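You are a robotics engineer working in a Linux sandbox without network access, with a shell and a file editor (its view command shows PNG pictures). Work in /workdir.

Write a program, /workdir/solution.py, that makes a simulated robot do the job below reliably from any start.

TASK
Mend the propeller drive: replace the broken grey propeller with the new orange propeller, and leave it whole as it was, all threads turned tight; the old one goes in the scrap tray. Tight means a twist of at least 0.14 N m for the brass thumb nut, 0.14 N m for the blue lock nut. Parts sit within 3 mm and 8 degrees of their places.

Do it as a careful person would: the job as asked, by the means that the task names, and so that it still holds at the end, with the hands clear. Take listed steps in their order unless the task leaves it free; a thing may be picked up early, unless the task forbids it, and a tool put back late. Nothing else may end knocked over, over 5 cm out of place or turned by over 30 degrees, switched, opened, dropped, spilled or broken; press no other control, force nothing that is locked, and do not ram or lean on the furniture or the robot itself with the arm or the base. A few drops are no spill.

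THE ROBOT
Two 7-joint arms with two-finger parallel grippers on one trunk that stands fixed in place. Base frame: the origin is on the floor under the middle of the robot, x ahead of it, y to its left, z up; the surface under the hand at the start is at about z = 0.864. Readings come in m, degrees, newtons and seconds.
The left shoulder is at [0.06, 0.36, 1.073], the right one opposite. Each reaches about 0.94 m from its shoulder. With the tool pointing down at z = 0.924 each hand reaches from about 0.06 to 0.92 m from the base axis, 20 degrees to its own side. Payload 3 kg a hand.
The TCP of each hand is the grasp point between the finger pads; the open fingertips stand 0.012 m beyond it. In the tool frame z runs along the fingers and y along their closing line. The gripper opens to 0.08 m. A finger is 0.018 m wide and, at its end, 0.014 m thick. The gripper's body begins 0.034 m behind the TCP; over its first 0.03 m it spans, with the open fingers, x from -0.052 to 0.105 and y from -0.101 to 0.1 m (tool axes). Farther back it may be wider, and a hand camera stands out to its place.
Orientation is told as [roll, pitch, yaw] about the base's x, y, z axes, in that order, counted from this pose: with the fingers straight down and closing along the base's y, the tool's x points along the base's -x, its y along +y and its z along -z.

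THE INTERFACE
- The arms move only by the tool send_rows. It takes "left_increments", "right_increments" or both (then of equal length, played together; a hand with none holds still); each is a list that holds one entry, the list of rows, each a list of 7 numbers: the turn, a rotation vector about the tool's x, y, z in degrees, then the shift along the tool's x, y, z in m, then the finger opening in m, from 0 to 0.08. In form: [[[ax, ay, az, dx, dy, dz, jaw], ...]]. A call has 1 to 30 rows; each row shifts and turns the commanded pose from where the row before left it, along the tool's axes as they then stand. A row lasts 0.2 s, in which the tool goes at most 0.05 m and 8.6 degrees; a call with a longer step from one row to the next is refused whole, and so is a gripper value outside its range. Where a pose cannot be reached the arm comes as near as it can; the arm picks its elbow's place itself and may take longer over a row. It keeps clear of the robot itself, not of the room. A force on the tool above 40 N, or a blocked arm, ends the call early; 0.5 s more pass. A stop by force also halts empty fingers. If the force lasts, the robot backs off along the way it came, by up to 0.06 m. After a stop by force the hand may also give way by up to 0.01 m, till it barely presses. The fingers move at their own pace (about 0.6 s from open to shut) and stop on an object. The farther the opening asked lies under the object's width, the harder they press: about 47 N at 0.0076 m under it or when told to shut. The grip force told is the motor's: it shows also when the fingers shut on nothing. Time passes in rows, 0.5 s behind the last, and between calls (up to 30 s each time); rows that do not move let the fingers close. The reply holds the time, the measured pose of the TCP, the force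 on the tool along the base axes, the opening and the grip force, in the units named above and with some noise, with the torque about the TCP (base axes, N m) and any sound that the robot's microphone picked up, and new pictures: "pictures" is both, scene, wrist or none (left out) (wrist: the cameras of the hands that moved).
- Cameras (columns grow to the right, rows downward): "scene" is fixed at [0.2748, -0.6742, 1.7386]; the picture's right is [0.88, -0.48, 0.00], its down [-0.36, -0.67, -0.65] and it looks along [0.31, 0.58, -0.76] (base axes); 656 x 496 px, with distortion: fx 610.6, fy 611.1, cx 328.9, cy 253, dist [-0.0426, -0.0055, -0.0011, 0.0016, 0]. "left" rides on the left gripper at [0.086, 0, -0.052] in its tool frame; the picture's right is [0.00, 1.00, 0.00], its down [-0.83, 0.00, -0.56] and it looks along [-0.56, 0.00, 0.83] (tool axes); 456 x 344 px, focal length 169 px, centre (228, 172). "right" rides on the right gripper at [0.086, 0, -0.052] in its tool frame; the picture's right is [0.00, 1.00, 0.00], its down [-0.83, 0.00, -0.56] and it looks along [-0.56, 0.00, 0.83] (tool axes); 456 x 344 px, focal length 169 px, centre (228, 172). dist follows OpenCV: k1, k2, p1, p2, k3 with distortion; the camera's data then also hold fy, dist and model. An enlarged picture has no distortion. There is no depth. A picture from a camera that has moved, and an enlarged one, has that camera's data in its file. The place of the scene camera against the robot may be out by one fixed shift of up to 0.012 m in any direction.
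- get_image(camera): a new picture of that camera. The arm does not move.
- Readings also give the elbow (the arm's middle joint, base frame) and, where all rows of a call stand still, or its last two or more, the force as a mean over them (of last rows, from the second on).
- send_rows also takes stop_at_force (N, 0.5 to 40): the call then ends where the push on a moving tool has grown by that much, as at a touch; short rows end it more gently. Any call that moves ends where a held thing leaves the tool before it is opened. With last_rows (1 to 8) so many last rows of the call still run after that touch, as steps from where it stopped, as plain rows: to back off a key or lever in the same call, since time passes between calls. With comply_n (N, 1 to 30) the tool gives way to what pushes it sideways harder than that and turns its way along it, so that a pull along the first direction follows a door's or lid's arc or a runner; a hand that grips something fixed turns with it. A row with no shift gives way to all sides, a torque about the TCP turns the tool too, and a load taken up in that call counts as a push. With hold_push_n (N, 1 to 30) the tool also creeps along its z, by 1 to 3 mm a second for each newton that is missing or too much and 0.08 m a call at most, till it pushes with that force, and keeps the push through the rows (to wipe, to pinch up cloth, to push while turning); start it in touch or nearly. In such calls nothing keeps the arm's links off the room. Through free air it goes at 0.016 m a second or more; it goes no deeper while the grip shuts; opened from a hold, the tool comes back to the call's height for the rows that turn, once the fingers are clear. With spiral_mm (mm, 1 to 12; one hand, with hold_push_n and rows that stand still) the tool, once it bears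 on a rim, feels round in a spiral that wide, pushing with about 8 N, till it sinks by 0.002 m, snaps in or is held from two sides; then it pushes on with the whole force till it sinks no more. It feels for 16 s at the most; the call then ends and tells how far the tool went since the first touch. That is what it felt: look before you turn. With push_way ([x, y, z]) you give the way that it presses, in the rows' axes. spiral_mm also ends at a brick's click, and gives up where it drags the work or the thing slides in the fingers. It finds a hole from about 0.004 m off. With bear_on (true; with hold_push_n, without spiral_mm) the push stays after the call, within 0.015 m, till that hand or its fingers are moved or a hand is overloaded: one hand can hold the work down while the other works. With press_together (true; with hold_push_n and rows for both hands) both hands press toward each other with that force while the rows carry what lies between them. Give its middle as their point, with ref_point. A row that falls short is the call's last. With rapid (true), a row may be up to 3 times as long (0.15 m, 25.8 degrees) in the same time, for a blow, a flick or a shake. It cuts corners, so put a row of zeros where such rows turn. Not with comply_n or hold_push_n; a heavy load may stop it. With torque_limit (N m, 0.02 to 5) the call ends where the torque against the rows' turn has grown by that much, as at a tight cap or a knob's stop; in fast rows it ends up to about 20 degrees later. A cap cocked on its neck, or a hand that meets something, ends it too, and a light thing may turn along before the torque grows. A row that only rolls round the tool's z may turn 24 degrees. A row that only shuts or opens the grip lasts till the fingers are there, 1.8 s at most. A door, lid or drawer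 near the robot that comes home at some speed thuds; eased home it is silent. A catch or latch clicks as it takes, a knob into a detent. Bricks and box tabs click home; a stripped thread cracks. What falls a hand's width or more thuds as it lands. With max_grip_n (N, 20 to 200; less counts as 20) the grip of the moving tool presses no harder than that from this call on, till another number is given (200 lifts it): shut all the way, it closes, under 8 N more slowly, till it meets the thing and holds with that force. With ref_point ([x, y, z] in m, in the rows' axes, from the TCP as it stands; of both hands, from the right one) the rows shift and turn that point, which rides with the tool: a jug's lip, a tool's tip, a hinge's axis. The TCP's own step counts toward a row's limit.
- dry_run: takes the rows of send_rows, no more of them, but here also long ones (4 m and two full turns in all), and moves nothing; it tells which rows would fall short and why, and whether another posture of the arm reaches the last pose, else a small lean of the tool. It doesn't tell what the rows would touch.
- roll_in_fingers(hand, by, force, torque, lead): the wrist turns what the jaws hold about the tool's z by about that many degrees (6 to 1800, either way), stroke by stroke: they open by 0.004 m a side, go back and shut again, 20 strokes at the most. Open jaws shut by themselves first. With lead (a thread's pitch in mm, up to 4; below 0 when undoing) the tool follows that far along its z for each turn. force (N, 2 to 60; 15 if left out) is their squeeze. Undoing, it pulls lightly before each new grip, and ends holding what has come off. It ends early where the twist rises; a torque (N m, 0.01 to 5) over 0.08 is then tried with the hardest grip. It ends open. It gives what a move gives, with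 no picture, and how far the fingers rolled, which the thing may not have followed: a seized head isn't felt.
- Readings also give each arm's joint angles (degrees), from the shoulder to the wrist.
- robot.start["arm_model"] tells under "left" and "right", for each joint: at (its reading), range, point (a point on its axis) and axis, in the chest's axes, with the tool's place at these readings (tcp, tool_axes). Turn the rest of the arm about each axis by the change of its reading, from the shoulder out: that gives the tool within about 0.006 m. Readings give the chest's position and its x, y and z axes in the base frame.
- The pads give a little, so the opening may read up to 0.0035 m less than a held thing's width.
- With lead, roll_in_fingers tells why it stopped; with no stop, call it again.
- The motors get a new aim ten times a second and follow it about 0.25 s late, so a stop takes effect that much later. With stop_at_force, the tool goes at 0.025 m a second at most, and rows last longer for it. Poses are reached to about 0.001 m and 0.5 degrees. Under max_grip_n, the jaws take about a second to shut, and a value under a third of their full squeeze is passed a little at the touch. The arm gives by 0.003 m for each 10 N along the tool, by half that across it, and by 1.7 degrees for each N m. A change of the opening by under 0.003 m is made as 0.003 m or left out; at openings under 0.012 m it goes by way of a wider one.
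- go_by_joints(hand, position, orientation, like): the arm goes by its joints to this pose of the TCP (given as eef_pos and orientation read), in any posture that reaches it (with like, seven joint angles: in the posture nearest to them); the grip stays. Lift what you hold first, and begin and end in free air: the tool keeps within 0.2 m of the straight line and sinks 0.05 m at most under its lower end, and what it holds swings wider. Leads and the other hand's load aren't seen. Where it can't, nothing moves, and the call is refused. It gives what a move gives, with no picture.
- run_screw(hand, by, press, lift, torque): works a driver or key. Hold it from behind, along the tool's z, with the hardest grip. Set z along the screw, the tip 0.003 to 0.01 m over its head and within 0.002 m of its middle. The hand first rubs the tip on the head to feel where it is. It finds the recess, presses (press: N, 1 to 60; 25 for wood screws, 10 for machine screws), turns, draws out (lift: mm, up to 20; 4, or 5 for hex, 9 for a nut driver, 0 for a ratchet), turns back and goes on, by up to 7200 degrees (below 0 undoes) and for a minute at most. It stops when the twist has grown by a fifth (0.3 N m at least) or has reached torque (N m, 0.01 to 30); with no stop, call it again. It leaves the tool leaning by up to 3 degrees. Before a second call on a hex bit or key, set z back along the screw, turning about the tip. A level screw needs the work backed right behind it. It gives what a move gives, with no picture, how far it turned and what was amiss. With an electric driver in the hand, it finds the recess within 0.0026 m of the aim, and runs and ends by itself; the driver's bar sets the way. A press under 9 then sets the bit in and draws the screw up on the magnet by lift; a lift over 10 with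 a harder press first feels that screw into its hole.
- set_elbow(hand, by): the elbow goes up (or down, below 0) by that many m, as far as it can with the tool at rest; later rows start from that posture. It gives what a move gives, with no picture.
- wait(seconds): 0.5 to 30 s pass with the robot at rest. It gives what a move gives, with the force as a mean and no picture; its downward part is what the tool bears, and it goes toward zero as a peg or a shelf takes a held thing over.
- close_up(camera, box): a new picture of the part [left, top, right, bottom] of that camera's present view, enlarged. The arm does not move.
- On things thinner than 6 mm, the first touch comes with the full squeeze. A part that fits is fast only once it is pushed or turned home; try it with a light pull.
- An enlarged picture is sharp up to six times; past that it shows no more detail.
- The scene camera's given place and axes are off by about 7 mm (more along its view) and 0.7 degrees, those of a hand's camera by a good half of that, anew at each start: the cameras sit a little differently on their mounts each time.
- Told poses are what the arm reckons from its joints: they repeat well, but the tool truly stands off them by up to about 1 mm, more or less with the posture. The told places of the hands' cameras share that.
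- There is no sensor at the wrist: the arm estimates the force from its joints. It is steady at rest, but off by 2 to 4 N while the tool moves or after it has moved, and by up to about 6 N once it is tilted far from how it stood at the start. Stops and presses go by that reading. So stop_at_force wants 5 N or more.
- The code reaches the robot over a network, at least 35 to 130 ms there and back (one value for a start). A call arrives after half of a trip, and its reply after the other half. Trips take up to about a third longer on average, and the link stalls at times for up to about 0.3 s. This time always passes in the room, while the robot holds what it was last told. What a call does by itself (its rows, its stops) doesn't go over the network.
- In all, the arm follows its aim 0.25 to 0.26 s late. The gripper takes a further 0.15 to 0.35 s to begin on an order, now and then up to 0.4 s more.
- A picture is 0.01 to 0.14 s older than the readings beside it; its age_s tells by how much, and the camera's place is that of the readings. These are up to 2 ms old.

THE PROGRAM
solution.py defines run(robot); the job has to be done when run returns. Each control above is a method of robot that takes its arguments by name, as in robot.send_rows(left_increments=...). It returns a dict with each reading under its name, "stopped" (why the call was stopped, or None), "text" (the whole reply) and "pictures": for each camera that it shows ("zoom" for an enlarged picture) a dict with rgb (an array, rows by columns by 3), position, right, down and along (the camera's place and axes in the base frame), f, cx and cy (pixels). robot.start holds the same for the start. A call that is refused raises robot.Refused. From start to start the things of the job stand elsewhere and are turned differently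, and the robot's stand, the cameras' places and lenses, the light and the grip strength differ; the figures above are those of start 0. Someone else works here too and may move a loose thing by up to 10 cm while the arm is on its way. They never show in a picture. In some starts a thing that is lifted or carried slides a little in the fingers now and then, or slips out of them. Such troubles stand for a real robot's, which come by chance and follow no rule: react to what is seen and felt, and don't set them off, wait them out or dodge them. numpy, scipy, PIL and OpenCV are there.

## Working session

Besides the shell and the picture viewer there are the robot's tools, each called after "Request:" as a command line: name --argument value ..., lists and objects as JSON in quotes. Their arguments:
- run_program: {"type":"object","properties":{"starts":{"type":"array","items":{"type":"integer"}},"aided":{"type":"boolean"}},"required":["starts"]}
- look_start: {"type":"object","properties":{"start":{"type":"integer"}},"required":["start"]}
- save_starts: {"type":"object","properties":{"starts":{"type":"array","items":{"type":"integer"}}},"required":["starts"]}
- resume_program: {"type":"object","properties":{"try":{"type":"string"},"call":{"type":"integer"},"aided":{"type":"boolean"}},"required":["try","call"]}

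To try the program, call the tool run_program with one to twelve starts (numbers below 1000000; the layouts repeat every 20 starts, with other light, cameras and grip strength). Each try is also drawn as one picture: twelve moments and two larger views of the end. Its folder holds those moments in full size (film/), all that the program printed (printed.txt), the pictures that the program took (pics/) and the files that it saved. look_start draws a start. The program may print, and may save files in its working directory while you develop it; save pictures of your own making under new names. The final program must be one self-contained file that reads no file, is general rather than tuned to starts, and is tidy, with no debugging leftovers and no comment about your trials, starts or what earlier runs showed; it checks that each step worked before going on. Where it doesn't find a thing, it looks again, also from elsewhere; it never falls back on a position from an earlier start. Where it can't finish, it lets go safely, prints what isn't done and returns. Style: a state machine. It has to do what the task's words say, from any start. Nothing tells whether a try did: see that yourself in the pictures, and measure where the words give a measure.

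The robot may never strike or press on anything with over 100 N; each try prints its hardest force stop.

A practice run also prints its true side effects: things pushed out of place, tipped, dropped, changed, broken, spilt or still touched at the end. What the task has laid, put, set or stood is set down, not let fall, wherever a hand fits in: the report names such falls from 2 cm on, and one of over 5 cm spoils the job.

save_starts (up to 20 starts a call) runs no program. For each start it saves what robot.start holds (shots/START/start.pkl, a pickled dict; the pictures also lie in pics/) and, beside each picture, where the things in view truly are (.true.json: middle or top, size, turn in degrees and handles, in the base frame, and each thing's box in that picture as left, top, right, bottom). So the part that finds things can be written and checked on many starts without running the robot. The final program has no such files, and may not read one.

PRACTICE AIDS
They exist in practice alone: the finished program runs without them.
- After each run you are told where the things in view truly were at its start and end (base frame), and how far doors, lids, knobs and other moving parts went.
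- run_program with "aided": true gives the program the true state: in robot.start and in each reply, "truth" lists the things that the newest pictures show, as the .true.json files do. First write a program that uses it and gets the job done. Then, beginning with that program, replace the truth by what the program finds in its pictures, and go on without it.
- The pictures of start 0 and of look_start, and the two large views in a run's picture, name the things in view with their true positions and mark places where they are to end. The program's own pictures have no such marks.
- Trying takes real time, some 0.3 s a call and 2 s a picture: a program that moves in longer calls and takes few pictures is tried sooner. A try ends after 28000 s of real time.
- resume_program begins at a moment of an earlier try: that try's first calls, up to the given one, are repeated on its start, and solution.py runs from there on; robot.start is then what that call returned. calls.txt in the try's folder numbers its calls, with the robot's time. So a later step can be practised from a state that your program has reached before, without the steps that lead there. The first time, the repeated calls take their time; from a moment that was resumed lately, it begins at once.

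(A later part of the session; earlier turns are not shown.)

Request:
run_program --starts '[1,2,5,19]' --aided true

```text
start 1: the program ran to its end; ended at 91 s after 73 calls; force stops 0; side effects: none; picture: runs/014_start1/film.png
truly, at the start (base frame, m): new orange propeller middle [0.63, -0.28, 0.89], turned -90.0 degrees; spinner cone middle [0.675, 0.02, 1.013], turned -90.0 degrees; broken grey propeller middle [0.675, 0.038, 0.982], turned -90.0 degrees; scrap tray top [0.645, 0.36, 0.868], turned -90.0 degrees
truly, at the end (base frame, m): new orange propeller middle [0.63, -0.28, 0.89], turned -90.0 degrees; spinner cone middle [0.675, 0.02, 1.013], turned -92.0 degrees; broken grey propeller middle [0.675, 0.038, 0.982], turned -90.0 degrees; scrap tray top [0.645, 0.36, 0.868], turned -90.0 degrees; propeller leaflet middle [0.807, -0.302, 0.997], turned -93.0 degrees; scrap tray middle [0.645, 0.36, 0.875], turned -90.0 degrees; upper right workbench drawer middle [0.732, -0.119, 0.72], slid to 0.0 (shut 0.0, open 0.3)
truly, parts that move: upper right workbench drawer slides from 0 (shut) to 300 (open) mm: 0 at the start, 0 to 0 on the way, 0 at the end; lower right workbench drawer slides from 0 (shut) to 300 (open) mm: 0 at the start, 0 to 0 on the way, 0 at the end; upper left workbench drawer slides from 0 (shut) to 300 (open) mm: 0 at the start, 0 to 0 on the way, 0 at the end; lower left workbench drawer slides from 0 (shut) to 300 (open) mm: 0 at the start, 0 to 0 on the way, 0 at the end
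 hand): the force on the tool changed by as much as was asked; the commanded pose now lies on the row's line, as far along as the tool got"]
grip t 17.4 l [0.6762, 0.0198, 1.015] [0.1, 0.1, -89.9] F [0.6, 1.4, -0.5] T 0.12 w 0.054 g 36.9 J7 -54.8
     ['heard: pop']
   REL lifted cone ([0.0, 0.0, -2.0], [0.675, 0.02, 1.078], -90.0, 0) w 0.054 g 36.8 
   REL carried cone ([-0.4, -0.3, -8.2], [0.78, 0.52, 0.906], -91.0, 0) w 0.0519 g 36.7 
   REL before orange ([80.1, -0.4, -309.5], [0.63, -0.28, 0.89], -90.0, 0) w 0.0799 g 0.0 
   REL near orange ([-0.3, 0.7, -40.1], [0.63, -0.28, 0.89], -90.0, 0) w 0.044 g 0.2 
move !down t 45.1 r [0.6305, -0.2805, 0.8975] [0.1, 0.0, 89.8] F [1.3, 0.2, -0.5] T 0.1 w 0.044 g 0.0 J7 -79.5
   REL lifted orange ([-0.4, 0.5, -7.6], [0.63, -0.28, 0.922], -90.0, 0) w 0.0286 g 37.4 
   REL carried orange ([-0.9, 0.9, -11.5], [0.674, 0.021, 1.058], -90.0, 0) w 0.0286 g 37.2 
   REL back orange ([-0.6, -0.1, -11.7], [0.63, -0.28, 0.904], -90.0, 0) w 0.0286 g 36.9 
   REL parked cone ([99.0, 0.3, -199.5], [0.78, 0.52, 0.901], -91.0, 0) w 0.0799 g 0.1 
   REL near cone ([-0.4, 0.5, -79.3], [0.78, 0.52, 0.901], -91.0, 0) w 0.0799 g 0.0 
   REL gripped cone ([-0.4, 0.6, -1.9], [0.78, 0.52, 0.901], -92.0, 1) w 0.0498 g 36.7 
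   REL carried cone ([-1.0, 0.0, -2.0], [0.674, 0.021, 1.078], -92.0, 1) w 0.0497 g 35.6 
move !seat t 82.5 l [0.6751, 0.0194, 1.0166] [0.1, -0.1, -90.1] F [3.5, 0.7, 1.3] T 0.14 w 0.054 g 37.1 J7 -55.1
     ["stopped in row 12 (left hand): the force on the tool changed by as much as was asked; the commanded pose now lies on the row's line, as far along as the tool got"]
push t 83.3 l [0.6752, 0.0194, 1.0164] [0.2, -0.1, -90.1] F [3.1, 1.0, 4.1] T 0.14 w 0.054 g 36.8 J7 -55.0
push t 84.1 l [0.6752, 0.0193, 1.0164] [0.3, -0.1, -90.1] F [2.1, 1.6, 7.5] T 0.14 w 0.054 g 37.0 J7 -55.0
push t 84.9 l [0.6751, 0.0194, 1.0163] [0.4, -0.2, -90.2] F [3.5, 0.2, 10.2] T 0.12 w 0.054 g 37.4 J7 -55.1
push t 85.8 l [0.6752, 0.0193, 1.0163] [0.3, -0.2, -90.1] F [1.2, 2.6, 14.1] T 0.13 w 0.054 g 36.8 J7 -55.0
push t 86.6 l [0.6751, 0.0193, 1.0162] [0.5, -0.3, -90.2] F [2.2, 1.3, 17.1] T 0.14 w 0.054 g 36.9 J7 -55.1
push t 87.4 l [0.6751, 0.0193, 1.0162] [0.5, -0.3, -90.2] F [1.7, 1.8, 20.3] T 0.14 w 0.054 g 37.0 J7 -55.1
push t 88.2 l [0.6745, 0.0194, 1.0151] [0.5, -0.3, -90.2] F [-0.5, 2.7, 22.3] T 0.07 w 0.054 g 37.0 J7 -55.1
     ['heard: snap']
   REL pushed cone ([0.5, 0.6, -2.1], [0.675, 0.02, 1.013], -92.0, 0) w 0.054 g 37.0

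start 2: the program ran to its end; ended at 88 s after 72 calls; force stops 0; side effects: none; picture: runs/014_start2/film.png
truly, at the start (base frame, m): new orange propeller middle [0.63, -0.28, 0.89], turned -90.0 degrees; spinner cone middle [0.675, 0.02, 1.013], turned -90.0 degrees; broken grey propeller middle [0.675, 0.038, 0.982], turned -90.0 degrees; scrap tray top [0.645, 0.36, 0.868], turned -90.0 degrees
truly, at the end (base frame, m): new orange propeller middle [0.63, -0.28, 0.89], turned -90.0 degrees; spinner cone middle [0.675, 0.02, 1.013], turned -90.0 degrees; broken grey propeller middle [0.675, 0.038, 0.982], turned -90.0 degrees; scrap tray top [0.645, 0.36, 0.868], turned -90.0 degrees; propeller leaflet middle [0.795, -0.328, 0.997], turned -90.0 degrees; upper right workbench drawer middle [0.732, -0.119, 0.72], slid to 0.0 (shut 0.0, open 0.3); scrap tray middle [0.645, 0.36, 0.875], turned -90.0 degrees
truly, parts that move: upper right workbench drawer slides from 0 (shut) to 300 (open) mm: 0 at the start, 0 to 0 on the way, 0 at the end; lower right workbench drawer slides from 0 (shut) to 300 (open) mm: 0 at the start, 0 to 0 on the way, 0 at the end; upper left workbench drawer slides from 0 (shut) to 300 (open) mm: 0 at the start, 0 to 0 on the way, 0 at the end; lower left workbench drawer slides from 0 (shut) to 300 (open) mm: 0 at the start, 0 to 0 on the way, 0 at the end; vice jaw slides from 0 (shut) to 80 (open) mm: 0 at the start, 0 to 0 on the way, 0 at the end
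-0.2, -90.0] F [0.5, 1.7, 1.4] T 0.18 w 0.0801 g 0.1 J7 -54.6
     ["stopped in row 8 (left hand): the force on the tool changed by as much as was asked; the commanded pose now lies on the row's line, as far along as the tool got"]
move  t 19.6 l [0.6745, 0.0203, 1.0295] [-0.1, 0.0, -90.0] F [1.2, -0.6, 0.2] T 0.06 w 0.0543 g 34.0 J7 -54.6
     ['heard: pop']
   REL lifted cone ([-0.2, -0.4, -2.9], [0.674, 0.02, 1.077], -90.0, 0) w 0.0543 g 33.9 
   REL carried cone ([0.4, -0.1, -3.1], [0.78, 0.521, 0.912], -90.0, 0) w 0.0543 g 33.8 
   REL before orange ([80.0, 0.2, -309.7], [0.63, -0.28, 0.89], -90.0, 0) w 0.0801 g 0.0 
   REL near orange ([0.7, -0.1, -39.5], [0.63, -0.28, 0.89], -90.0, 0) w 0.0441 g 0.0 
move !down t 45.6 r [0.6298, -0.2801, 0.8983] [0.0, -0.3, 90.2] F [-1.4, -0.4, -0.3] T -0.1 w 0.0441 g 0.1 J7 -78.3
   REL lifted orange ([0.0, 0.0, -7.7], [0.63, -0.28, 0.923], -90.0, 0) w 0.0285 g 33.9 
   REL carried orange ([0.0, -0.3, -7.9], [0.675, 0.02, 1.061], -90.0, 0) w 0.0285 g 33.9 
   REL back orange ([0.4, 0.5, -8.3], [0.63, -0.279, 0.907], -90.0, 1) w 0.0285 g 34.1 
   REL parked cone ([99.9, 1.2, -198.3], [0.78, 0.521, 0.901], -90.0, 0) w 0.0801 g 0.1 
   REL near cone ([-0.3, 0.6, -78.8], [0.78, 0.521, 0.901], -90.0, 0) w 0.0801 g 0.1 
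   REL gripped cone ([0.4, 0.1, -2.9], [0.781, 0.521, 0.901], -90.0, 0) w 0.0501 g 34.1 
   REL carried cone ([0.0, -0.2, -2.9], [0.675, 0.02, 1.077], -90.0, 0) w 0.0501 g 33.1 
move !seat t 80.5 l [0.6752, 0.0195, 1.0176] [0.0, 0.1, -90.1] F [0.0, 0.1, 1.6] T 0.12 w 0.0543 g 34.4 J7 -54.7
     ["stopped in row 12 (left hand): the force on the tool changed by as much as was asked; the commanded pose now lies on the row's line, as far along as the tool got"]
push t 81.2 l [0.6753, 0.0195, 1.0174] [0.0, 0.1, -90.1] F [-0.3, 0.4, 4.4] T 0.12 w 0.0543 g 33.8 J7 -54.7
push t 82.0 l [0.6753, 0.0195, 1.0174] [0.0, 0.0, -90.1] F [-1.0, 1.0, 7.8] T 0.14 w 0.0543 g 33.8 J7 -54.7
push t 82.8 l [0.6751, 0.0196, 1.0173] [0.2, -0.1, -90.1] F [0.8, 0.3, 10.0] T 0.08 w 0.0543 g 33.8 J7 -54.7
push t 83.5 l [0.6753, 0.0195, 1.0172] [0.1, 0.0, -90.1] F [-1.5, 2.2, 13.8] T 0.06 w 0.054 g 33.5 J7 -54.7
push t 84.3 l [0.6752, 0.0195, 1.0171] [0.4, -0.1, -90.1] F [-1.0, 1.3, 16.7] T 0.16 w 0.054 g 34.3 J7 -54.7
push t 85.0 l [0.6751, 0.0201, 1.0163] [0.0, -0.1, -90.1] F [-3.6, 4.5, 19.0] T 0.19 w 0.0543 g 34.1 J7 -54.8
     ['heard: snap']
   REL pushed cone ([-0.1, -0.1, -3.3], [0.675, 0.02, 1.013], -90.0, 0) w 0.0543 g 34.1

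start 5: the program ran to its end; ended at 93 s after 73 calls; force stops 0; side effects: none; picture: runs/014_start5/film.png
truly, at the start (base frame, m): new orange propeller middle [0.63, -0.33, 0.89], turned -90.0 degrees; spinner cone middle [0.675, -0.03, 1.013], turned -90.0 degrees; broken grey propeller middle [0.675, -0.011, 0.982], turned -90.0 degrees; scrap tray top [0.645, 0.31, 0.868], turned -90.0 degrees; scrap tray middle [0.645, 0.31, 0.875], turned -90.0 degrees; propeller leaflet middle [0.794, -0.389, 0.997], turned -85.0 degrees
truly, at the end (base frame, m): new orange propeller middle [0.63, -0.33, 0.89], turned -90.0 degrees; spinner cone middle [0.675, -0.03, 1.013], turned -85.0 degrees; broken grey propeller middle [0.675, -0.011, 0.982], turned -90.0 degrees; scrap tray top [0.645, 0.31, 0.868], turned -90.0 degrees; propeller leaflet middle [0.794, -0.389, 0.997], turned -85.0 degrees; upper right workbench drawer middle [0.732, -0.168, 0.72], slid to 0.0 (shut 0.0, open 0.3); scrap tray middle [0.645, 0.31, 0.875], turned -90.0 degrees
truly, parts that move: upper right workbench drawer slides from 0 (shut) to 300 (open) mm: 0 at the start, 0 to 0 on the way, 0 at the end; lower right workbench drawer slides from 0 (shut) to 300 (open) mm: 0 at the start, 0 to 0 on the way, 0 at the end; upper left workbench drawer slides from 0 (shut) to 300 (open) mm: 0 at the start, 0 to 0 on the way, 0 at the end; lower left workbench drawer slides from 0 (shut) to 300 (open) mm: 0 at the start, 0 to 0 on the way, 0 at the end; vice jaw slides from 0 (shut) to 80 (open) mm: 0 at the start, 0 to 0 on the way, 0 at the end
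 the tool changed by as much as was asked; the commanded pose now lies on the row's line, as far along as the tool got"]
move  t 18.7 l [0.6748, -0.0293, 1.03] [-0.2, 0.0, -90.0] F [2.0, 0.2, -0.8] T 0.0 w 0.0541 g 42.2 J7 -51.6
     ['heard: pop']
   REL lifted cone ([-0.6, 0.6, -2.6], [0.674, -0.029, 1.077], -90.0, 0) w 0.0541 g 41.4 
   REL carried cone ([-0.7, 0.2, -3.1], [0.78, 0.471, 0.912], -90.0, 0) w 0.0541 g 41.7 
   REL before orange ([80.1, 0.4, -310.0], [0.63, -0.33, 0.89], -90.0, 0) w 0.08 g 0.0 
   REL near orange ([0.0, -0.2, -39.8], [0.63, -0.33, 0.89], -90.0, 0) w 0.0439 g 0.0 
move !down t 44.9 r [0.6299, -0.3305, 0.8969] [0.0, 0.0, 90.0] F [0.2, 0.8, 1.2] T 0.15 w 0.0439 g 0.0 J7 -84.1
   REL lifted orange ([0.5, 0.7, -6.8], [0.63, -0.33, 0.923], -90.0, 0) w 0.0283 g 42.0 
   REL carried orange ([-0.2, 0.7, -7.2], [0.674, -0.03, 1.063], -90.0, 0) w 0.0283 g 42.0 
   REL back orange ([0.3, -0.3, -7.5], [0.63, -0.33, 0.908], -90.0, 0) w 0.0283 g 42.4 
   REL parked cone ([100.6, 0.9, -198.6], [0.781, 0.471, 0.901], -90.0, 0) w 0.08 g 0.0 
   REL near cone ([-33.1, -77.7, -78.3], [0.748, 0.393, 0.901], -85.0, 0) w 0.08 g 0.0 
   REL gripped cone ([0.0, -0.5, -2.8], [0.748, 0.393, 0.901], -85.0, 0) w 0.0491 g 41.7 
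   REL carried cone ([-0.3, 0.5, -3.3], [0.675, -0.029, 1.077], -85.0, 0) w 0.0491 g 42.2 
move !seat t 83.8 l [0.675, -0.0302, 1.0173] [-0.2, 0.1, -90.0] F [-0.3, 1.8, 2.1] T 0.0 w 0.054 g 42.3 J7 -51.4
     ["stopped in row 13 (left hand): the force on the tool changed by as much as was asked; the commanded pose now lies on the row's line, as far along as the tool got"]
push t 84.7 l [0.675, -0.0302, 1.0172] [-0.1, 0.0, -90.0] F [-0.9, 2.2, 4.4] T -0.01 w 0.054 g 41.8 J7 -51.4
push t 85.5 l [0.6751, -0.0303, 1.0171] [0.0, 0.0, -90.0] F [-1.5, 2.8, 7.5] T -0.02 w 0.054 g 42.1 J7 -51.4
push t 86.3 l [0.6751, -0.0302, 1.0171] [0.1, -0.1, -90.0] F [0.3, 2.0, 9.6] T -0.02 w 0.054 g 42.0 J7 -51.4
push t 87.2 l [0.6752, -0.0303, 1.017] [0.1, 0.0, -90.0] F [-2.0, 4.2, 13.5] T -0.04 w 0.054 g 42.3 J7 -51.4
push t 88.0 l [0.6752, -0.0302, 1.017] [0.2, -0.1, -90.0] F [-0.6, 2.3, 16.7] T -0.06 w 0.054 g 42.3 J7 -51.4
push t 88.8 l [0.6752, -0.0302, 1.0169] [0.3, -0.2, -90.0] F [-1.0, 2.5, 19.7] T -0.05 w 0.054 g 42.6 J7 -51.4
push t 89.6 l [0.6751, -0.03, 1.0162] [0.2, -0.2, -90.0] F [-2.4, 4.6, 20.9] T 0.06 w 0.054 g 42.2 J7 -51.4
     ['heard: snap']
   REL pushed cone ([-0.1, 0.0, -3.2], [0.675, -0.03, 1.013], -85.0, 0) w 0.054 g 42.2

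start 19: the program ran to its end; ended at 87 s after 72 calls; force stops 0; side effects: none; picture: runs/014_start19/film.png
truly, at the start (base frame, m): new orange propeller middle [0.63, -0.28, 0.89], turned -90.0 degrees; spinner cone middle [0.675, 0.02, 1.013], turned -90.0 degrees; broken grey propeller middle [0.675, 0.038, 0.982], turned -90.0 degrees; scrap tray top [0.645, 0.36, 0.868], turned -90.0 degrees; propeller leaflet middle [0.774, -0.323, 0.997], turned -93.0 degrees; scrap tray middle [0.645, 0.36, 0.875], turned -90.0 degrees
truly, at the end (base frame, m): new orange propeller middle [0.63, -0.28, 0.89], turned -90.0 degrees; spinner cone middle [0.675, 0.02, 1.013], turned -90.0 degrees; broken grey propeller middle [0.675, 0.038, 0.982], turned -90.0 degrees; scrap tray top [0.645, 0.36, 0.868], turned -90.0 degrees; propeller leaflet middle [0.776, -0.323, 0.997], turned -93.0 degrees; upper right workbench drawer middle [0.732, -0.119, 0.72], slid to 0.0 (shut 0.0, open 0.3); scrap tray middle [0.645, 0.36, 0.875], turned -90.0 degrees
truly, parts that move: upper right workbench drawer slides from 0 (shut) to 300 (open) mm: 0 at the start, 0 to 0 on the way, 0 at the end; lower right workbench drawer slides from 0 (shut) to 300 (open) mm: 0 at the start, 0 to 0 on the way, 0 at the end; upper left workbench drawer slides from 0 (shut) to 300 (open) mm: 0 at the start, 0 to 0 on the way, 0 at the end; lower left workbench drawer slides from 0 (shut) to 300 (open) mm: 0 at the start, 0 to 0 on the way, 0 at the end; vice jaw slides from 0 (shut) to 80 (open) mm: 0 at the start, 0 to 0 on the way, 0 at the end
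e now lies on the row's line, as far along as the tool got"]
grip t 15.7 l [0.6758, 0.0192, 1.0161] [0.1, 0.0, -90.1] F [-1.2, 0.1, 2.3] T -0.01 w 0.0541 g 39.5 J7 -54.6
     ['heard: pop']
   REL lifted cone ([0.2, -0.4, -2.8], [0.675, 0.02, 1.077], -90.0, 0) w 0.0541 g 40.1 
   REL carried cone ([0.4, 0.1, -3.3], [0.779, 0.521, 0.912], -90.0, 0) w 0.0541 g 39.5 
   REL before orange ([79.9, -0.2, -309.8], [0.63, -0.28, 0.89], -90.0, 0) w 0.08 g 0.1 
   REL near orange ([0.2, 0.3, -39.5], [0.63, -0.28, 0.89], -90.0, 0) w 0.0439 g 0.0 
move !down t 42.7 r [0.6299, -0.2804, 0.9144] [0.0, -0.2, 89.9] F [-0.6, 0.2, -1.1] T 0.01 w 0.0439 g 0.1 J7 -78.7
     ["stopped in row 6 (right hand): the force on the tool changed by as much as was asked; the commanded pose now lies on the row's line, as far along as the tool got"]
   REL lifted orange ([-0.1, 0.0, -40.1], [0.63, -0.28, 0.89], -90.0, 0) w 0.0 g 27.4 
   REL carried orange ([-43.5, -299.9, -180.3], [0.63, -0.28, 0.89], -90.0, 0) w 0.0 g 27.6 
   REL back orange ([-0.6, -1.0, -25.1], [0.63, -0.28, 0.89], -90.0, 0) w 0.0 g 27.5 
   REL parked cone ([98.6, 2.3, -199.7], [0.779, 0.522, 0.901], -90.0, 0) w 0.08 g 0.0 
   REL near cone ([0.4, 0.2, -79.5], [0.779, 0.522, 0.901], -90.0, 0) w 0.08 g 0.1 
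   REL gripped cone ([0.2, -0.3, -3.0], [0.779, 0.522, 0.901], -90.0, 0) w 0.0495 g 39.9 
   REL carried cone ([0.2, -0.7, -2.9], [0.675, 0.019, 1.077], -90.0, 0) w 0.0495 g 39.6 
move !seat t 78.1 l [0.6751, 0.0203, 1.0175] [0.0, 0.0, -90.0] F [-1.2, 1.6, 1.7] T -0.03 w 0.0541 g 39.5 J7 -54.9
     ["stopped in row 12 (left hand): the force on the tool changed by as much as was asked; the commanded pose now lies on the row's line, as far along as the tool got"]
push t 78.9 l [0.6751, 0.0203, 1.0174] [0.1, -0.1, -90.0] F [-2.1, 2.1, 4.7] T -0.03 w 0.0541 g 39.7 J7 -54.8
push t 79.7 l [0.6751, 0.0203, 1.0174] [0.1, -0.1, -90.0] F [-2.6, 2.6, 7.8] T -0.03 w 0.0541 g 40.7 J7 -54.8
push t 80.5 l [0.675, 0.0204, 1.0173] [0.3, -0.2, -90.0] F [-0.3, 1.5, 10.7] T 0.0 w 0.0541 g 39.5 J7 -54.8
push t 81.2 l [0.6751, 0.0203, 1.0173] [0.2, -0.1, -90.0] F [-3.2, 3.5, 14.5] T 0.0 w 0.0541 g 39.9 J7 -54.8
push t 82.0 l [0.6751, 0.0203, 1.0172] [0.4, -0.2, -90.0] F [-1.5, 2.3, 17.4] T -0.06 w 0.0541 g 39.8 J7 -54.8
push t 82.8 l [0.6752, 0.0202, 1.017] [0.3, -0.2, -90.0] F [-5.8, 4.2, 21.4] T -0.05 w 0.0541 g 39.6 J7 -54.8
     ['heard: snap']
   REL pushed cone ([-0.2, -0.2, -4.0], [0.675, 0.02, 1.013], -90.0, 0) w 0.0541 g 39.6
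```

```bash
cd /workdir; for d in runs/01[4-7]_*; do echo == $d; grep -v "stopped in row.*force" $d/printed.txt | sed 's/ J7.*//' | cut -c1-150; done
```

```text
== runs/014_start1
   REL survey orange ([80.2, -0.4, -309.8], [0.63, -0.28, 0.89], -90.0, 0) w 0.0799 g 0.0 
   REL survey tray ([-29.5, -0.5, -325.5], [0.645, 0.36, 0.875], -90.0, 0) w 0.0799 g 0.1 
move !touch t 15.3 l [0.6759, 0.0203, 1.0151] [0.2, 0.1, -89.9] F [1.6, 1.8, 0.7] T 0.2 w 0.0799 g 0.0
grip t 17.4 l [0.6762, 0.0198, 1.015] [0.1, 0.1, -89.9] F [0.6, 1.4, -0.5] T 0.12 w 0.054 g 36.9
     ['heard: pop']
   REL lifted cone ([0.0, 0.0, -2.0], [0.675, 0.02, 1.078], -90.0, 0) w 0.054 g 36.8 
   REL carried cone ([-0.4, -0.3, -8.2], [0.78, 0.52, 0.906], -91.0, 0) w 0.0519 g 36.7 
   REL before orange ([80.1, -0.4, -309.5], [0.63, -0.28, 0.89], -90.0, 0) w 0.0799 g 0.0 
   REL near orange ([-0.3, 0.7, -40.1], [0.63, -0.28, 0.89], -90.0, 0) w 0.044 g 0.2 
move !down t 45.1 r [0.6305, -0.2805, 0.8975] [0.1, 0.0, 89.8] F [1.3, 0.2, -0.5] T 0.1 w 0.044 g 0.0
   REL lifted orange ([-0.4, 0.5, -7.6], [0.63, -0.28, 0.922], -90.0, 0) w 0.0286 g 37.4 
   REL carried orange ([-0.9, 0.9, -11.5], [0.674, 0.021, 1.058], -90.0, 0) w 0.0286 g 37.2 
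   REL back orange ([-0.6, -0.1, -11.7], [0.63, -0.28, 0.904], -90.0, 0) w 0.0286 g 36.9 
   REL parked cone ([99.0, 0.3, -199.5], [0.78, 0.52, 0.901], -91.0, 0) w 0.0799 g 0.1 
   REL near cone ([-0.4, 0.5, -79.3], [0.78, 0.52, 0.901], -91.0, 0) w 0.0799 g 0.0 
   REL gripped cone ([-0.4, 0.6, -1.9], [0.78, 0.52, 0.901], -92.0, 1) w 0.0498 g 36.7 
   REL carried cone ([-1.0, 0.0, -2.0], [0.674, 0.021, 1.078], -92.0, 1) w 0.0497 g 35.6 
move !seat t 82.5 l [0.6751, 0.0194, 1.0166] [0.1, -0.1, -90.1] F [3.5, 0.7, 1.3] T 0.14 w 0.054 g 37.1
push t 83.3 l [0.6752, 0.0194, 1.0164] [0.2, -0.1, -90.1] F [3.1, 1.0, 4.1] T 0.14 w 0.054 g 36.8
push t 84.1 l [0.6752, 0.0193, 1.0164] [0.3, -0.1, -90.1] F [2.1, 1.6, 7.5] T 0.14 w 0.054 g 37.0
push t 84.9 l [0.6751, 0.0194, 1.0163] [0.4, -0.2, -90.2] F [3.5, 0.2, 10.2] T 0.12 w 0.054 g 37.4
push t 85.8 l [0.6752, 0.0193, 1.0163] [0.3, -0.2, -90.1] F [1.2, 2.6, 14.1] T 0.13 w 0.054 g 36.8
push t 86.6 l [0.6751, 0.0193, 1.0162] [0.5, -0.3, -90.2] F [2.2, 1.3, 17.1] T 0.14 w 0.054 g 36.9
push t 87.4 l [0.6751, 0.0193, 1.0162] [0.5, -0.3, -90.2] F [1.7, 1.8, 20.3] T 0.14 w 0.054 g 37.0
push t 88.2 l [0.6745, 0.0194, 1.0151] [0.5, -0.3, -90.2] F [-0.5, 2.7, 22.3] T 0.07 w 0.054 g 37.0
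     ['heard: snap']
   REL pushed cone ([0.5, 0.6, -2.1], [0.675, 0.02, 1.013], -92.0, 0) w 0.054 g 37.0 
== runs/014_start19
   REL survey orange ([79.7, -0.3, -309.6], [0.63, -0.28, 0.89], -90.0, 0) w 0.08 g 0.0 
   REL survey tray ([-29.3, -0.1, -325.8], [0.645, 0.36, 0.875], -90.0, 0) w 0.08 g 0.0 
move !touch t 14.0 l [0.676, 0.0192, 1.0162] [0.2, 0.0, -90.1] F [-1.7, -1.0, 2.7] T -0.1 w 0.08 g 0.0
grip t 15.7 l [0.6758, 0.0192, 1.0161] [0.1, 0.0, -90.1] F [-1.2, 0.1, 2.3] T -0.01 w 0.0541 g 39.5
     ['heard: pop']
   REL lifted cone ([0.2, -0.4, -2.8], [0.675, 0.02, 1.077], -90.0, 0) w 0.0541 g 40.1 
   REL carried cone ([0.4, 0.1, -3.3], [0.779, 0.521, 0.912], -90.0, 0) w 0.0541 g 39.5 
   REL before orange ([79.9, -0.2, -309.8], [0.63, -0.28, 0.89], -90.0, 0) w 0.08 g 0.1 
   REL near orange ([0.2, 0.3, -39.5], [0.63, -0.28, 0.89], -90.0, 0) w 0.0439 g 0.0 
move !down t 42.7 r [0.6299, -0.2804, 0.9144] [0.0, -0.2, 89.9] F [-0.6, 0.2, -1.1] T 0.01 w 0.0439 g 0.1
   REL lifted orange ([-0.1, 0.0, -40.1], [0.63, -0.28, 0.89], -90.0, 0) w 0.0 g 27.4 
   REL carried orange ([-43.5, -299.9, -180.3], [0.63, -0.28, 0.89], -90.0, 0) w 0.0 g 27.6 
   REL back orange ([-0.6, -1.0, -25.1], [0.63, -0.28, 0.89], -90.0, 0) w 0.0 g 27.5 
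   REL parked cone ([98.6, 2.3, -199.7], [0.779, 0.522, 0.901], -90.0, 0) w 0.08 g 0.0 
   REL near cone ([0.4, 0.2, -79.5], [0.779, 0.522, 0.901], -90.0, 0) w 0.08 g 0.1 
   REL gripped cone ([0.2, -0.3, -3.0], [0.779, 0.522, 0.901], -90.0, 0) w 0.0495 g 39.9 
   REL carried cone ([0.2, -0.7, -2.9], [0.675, 0.019, 1.077], -90.0, 0) w 0.0495 g 39.6 
move !seat t 78.1 l [0.6751, 0.0203, 1.0175] [0.0, 0.0, -90.0] F [-1.2, 1.6, 1.7] T -0.03 w 0.0541 g 39.5
push t 78.9 l [0.6751, 0.0203, 1.0174] [0.1, -0.1, -90.0] F [-2.1, 2.1, 4.7] T -0.03 w 0.0541 g 39.7
push t 79.7 l [0.6751, 0.0203, 1.0174] [0.1, -0.1, -90.0] F [-2.6, 2.6, 7.8] T -0.03 w 0.0541 g 40.7
push t 80.5 l [0.675, 0.0204, 1.0173] [0.3, -0.2, -90.0] F [-0.3, 1.5, 10.7] T 0.0 w 0.0541 g 39.5
push t 81.2 l [0.6751, 0.0203, 1.0173] [0.2, -0.1, -90.0] F [-3.2, 3.5, 14.5] T 0.0 w 0.0541 g 39.9
push t 82.0 l [0.6751, 0.0203, 1.0172] [0.4, -0.2, -90.0] F [-1.5, 2.3, 17.4] T -0.06 w 0.0541 g 39.8
push t 82.8 l [0.6752, 0.0202, 1.017] [0.3, -0.2, -90.0] F [-5.8, 4.2, 21.4] T -0.05 w 0.0541 g 39.6
     ['heard: snap']
   REL pushed cone ([-0.2, -0.2, -4.0], [0.675, 0.02, 1.013], -90.0, 0) w 0.0541 g 39.6 
== runs/014_start2
   REL survey orange ([80.6, 0.4, -310.2], [0.63, -0.28, 0.89], -90.0, 0) w 0.0801 g 0.0 
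   REL survey tray ([-29.9, -0.4, -326.2], [0.645, 0.36, 0.875], -90.0, 0) w 0.0801 g 0.1 
move !touch t 15.8 l [0.6758, 0.0202, 1.016] [-0.1, -0.2, -90.0] F [0.5, 1.7, 1.4] T 0.18 w 0.0801 g 0.1
move  t 19.6 l [0.6745, 0.0203, 1.0295] [-0.1, 0.0, -90.0] F [1.2, -0.6, 0.2] T 0.06 w 0.0543 g 34.0
     ['heard: pop']
   REL lifted cone ([-0.2, -0.4, -2.9], [0.674, 0.02, 1.077], -90.0, 0) w 0.0543 g 33.9 
   REL carried cone ([0.4, -0.1, -3.1], [0.78, 0.521, 0.912], -90.0, 0) w 0.0543 g 33.8 
   REL before orange ([80.0, 0.2, -309.7], [0.63, -0.28, 0.89], -90.0, 0) w 0.0801 g 0.0 
   REL near orange ([0.7, -0.1, -39.5], [0.63, -0.28, 0.89], -90.0, 0) w 0.0441 g 0.0 
move !down t 45.6 r [0.6298, -0.2801, 0.8983] [0.0, -0.3, 90.2] F [-1.4, -0.4, -0.3] T -0.1 w 0.0441 g 0.1
   REL lifted orange ([0.0, 0.0, -7.7], [0.63, -0.28, 0.923], -90.0, 0) w 0.0285 g 33.9 
   REL carried orange ([0.0, -0.3, -7.9], [0.675, 0.02, 1.061], -90.0, 0) w 0.0285 g 33.9 
   REL back orange ([0.4, 0.5, -8.3], [0.63, -0.279, 0.907], -90.0, 1) w 0.0285 g 34.1 
   REL parked cone ([99.9, 1.2, -198.3], [0.78, 0.521, 0.901], -90.0, 0) w 0.0801 g 0.1 
   REL near cone ([-0.3, 0.6, -78.8], [0.78, 0.521, 0.901], -90.0, 0) w 0.0801 g 0.1 
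   REL gripped cone ([0.4, 0.1, -2.9], [0.781, 0.521, 0.901], -90.0, 0) w 0.0501 g 34.1 
   REL carried cone ([0.0, -0.2, -2.9], [0.675, 0.02, 1.077], -90.0, 0) w 0.0501 g 33.1 
move !seat t 80.5 l [0.6752, 0.0195, 1.0176] [0.0, 0.1, -90.1] F [0.0, 0.1, 1.6] T 0.12 w 0.0543 g 34.4
push t 81.2 l [0.6753, 0.0195, 1.0174] [0.0, 0.1, -90.1] F [-0.3, 0.4, 4.4] T 0.12 w 0.0543 g 33.8
push t 82.0 l [0.6753, 0.0195, 1.0174] [0.0, 0.0, -90.1] F [-1.0, 1.0, 7.8] T 0.14 w 0.0543 g 33.8
push t 82.8 l [0.6751, 0.0196, 1.0173] [0.2, -0.1, -90.1] F [0.8, 0.3, 10.0] T 0.08 w 0.0543 g 33.8
push t 83.5 l [0.6753, 0.0195, 1.0172] [0.1, 0.0, -90.1] F [-1.5, 2.2, 13.8] T 0.06 w 0.054 g 33.5
push t 84.3 l [0.6752, 0.0195, 1.0171] [0.4, -0.1, -90.1] F [-1.0, 1.3, 16.7] T 0.16 w 0.054 g 34.3
push t 85.0 l [0.6751, 0.0201, 1.0163] [0.0, -0.1, -90.1] F [-3.6, 4.5, 19.0] T 0.19 w 0.0543 g 34.1
     ['heard: snap']
   REL pushed cone ([-0.1, -0.1, -3.3], [0.675, 0.02, 1.013], -90.0, 0) w 0.0543 g 34.1 
== runs/014_start5
   REL survey orange ([79.9, 0.3, -310.2], [0.63, -0.33, 0.89], -90.0, 0) w 0.08 g 0.0 
   REL survey tray ([-30.0, -0.3, -325.0], [0.645, 0.31, 0.875], -90.0, 0) w 0.08 g 0.1 
move !touch t 15.0 l [0.6758, -0.0304, 1.0161] [0.0, 0.1, -89.9] F [-0.1, 1.7, 0.0] T 0.04 w 0.08 g 0.1
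move  t 18.7 l [0.6748, -0.0293, 1.03] [-0.2, 0.0, -90.0] F [2.0, 0.2, -0.8] T 0.0 w 0.0541 g 42.2
     ['heard: pop']
   REL lifted cone ([-0.6, 0.6, -2.6], [0.674, -0.029, 1.077], -90.0, 0) w 0.0541 g 41.4 
   REL carried cone ([-0.7, 0.2, -3.1], [0.78, 0.471, 0.912], -90.0, 0) w 0.0541 g 41.7 
   REL before orange ([80.1, 0.4, -310.0], [0.63, -0.33, 0.89], -90.0, 0) w 0.08 g 0.0 
   REL near orange ([0.0, -0.2, -39.8], [0.63, -0.33, 0.89], -90.0, 0) w 0.0439 g 0.0 
move !down t 44.9 r [0.6299, -0.3305, 0.8969] [0.0, 0.0, 90.0] F [0.2, 0.8, 1.2] T 0.15 w 0.0439 g 0.0
   REL lifted orange ([0.5, 0.7, -6.8], [0.63, -0.33, 0.923], -90.0, 0) w 0.0283 g 42.0 
   REL carried orange ([-0.2, 0.7, -7.2], [0.674, -0.03, 1.063], -90.0, 0) w 0.0283 g 42.0 
   REL back orange ([0.3, -0.3, -7.5], [0.63, -0.33, 0.908], -90.0, 0) w 0.0283 g 42.4 
   REL parked cone ([100.6, 0.9, -198.6], [0.781, 0.471, 0.901], -90.0, 0) w 0.08 g 0.0 
   REL near cone ([-33.1, -77.7, -78.3], [0.748, 0.393, 0.901], -85.0, 0) w 0.08 g 0.0 
   REL gripped cone ([0.0, -0.5, -2.8], [0.748, 0.393, 0.901], -85.0, 0) w 0.0491 g 41.7 
   REL carried cone ([-0.3, 0.5, -3.3], [0.675, -0.029, 1.077], -85.0, 0) w 0.0491 g 42.2 
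move !seat t 83.8 l [0.675, -0.0302, 1.0173] [-0.2, 0.1, -90.0] F [-0.3, 1.8, 2.1] T 0.0 w 0.054 g 42.3
push t 84.7 l [0.675, -0.0302, 1.0172] [-0.1, 0.0, -90.0] F [-0.9, 2.2, 4.4] T -0.01 w 0.054 g 41.8
push t 85.5 l [0.6751, -0.0303, 1.0171] [0.0, 0.0, -90.0] F [-1.5, 2.8, 7.5] T -0.02 w 0.054 g 42.1
push t 86.3 l [0.6751, -0.0302, 1.0171] [0.1, -0.1, -90.0] F [0.3, 2.0, 9.6] T -0.02 w 0.054 g 42.0
push t 87.2 l [0.6752, -0.0303, 1.017] [0.1, 0.0, -90.0] F [-2.0, 4.2, 13.5] T -0.04 w 0.054 g 42.3
push t 88.0 l [0.6752, -0.0302, 1.017] [0.2, -0.1, -90.0] F [-0.6, 2.3, 16.7] T -0.06 w 0.054 g 42.3
push t 88.8 l [0.6752, -0.0302, 1.0169] [0.3, -0.2, -90.0] F [-1.0, 2.5, 19.7] T -0.05 w 0.054 g 42.6
push t 89.6 l [0.6751, -0.03, 1.0162] [0.2, -0.2, -90.0] F [-2.4, 4.6, 20.9] T 0.06 w 0.054 g 42.2
     ['heard: snap']
   REL pushed cone ([-0.1, 0.0, -3.2], [0.675, -0.03, 1.013], -85.0, 0) w 0.054 g 42.2 
```

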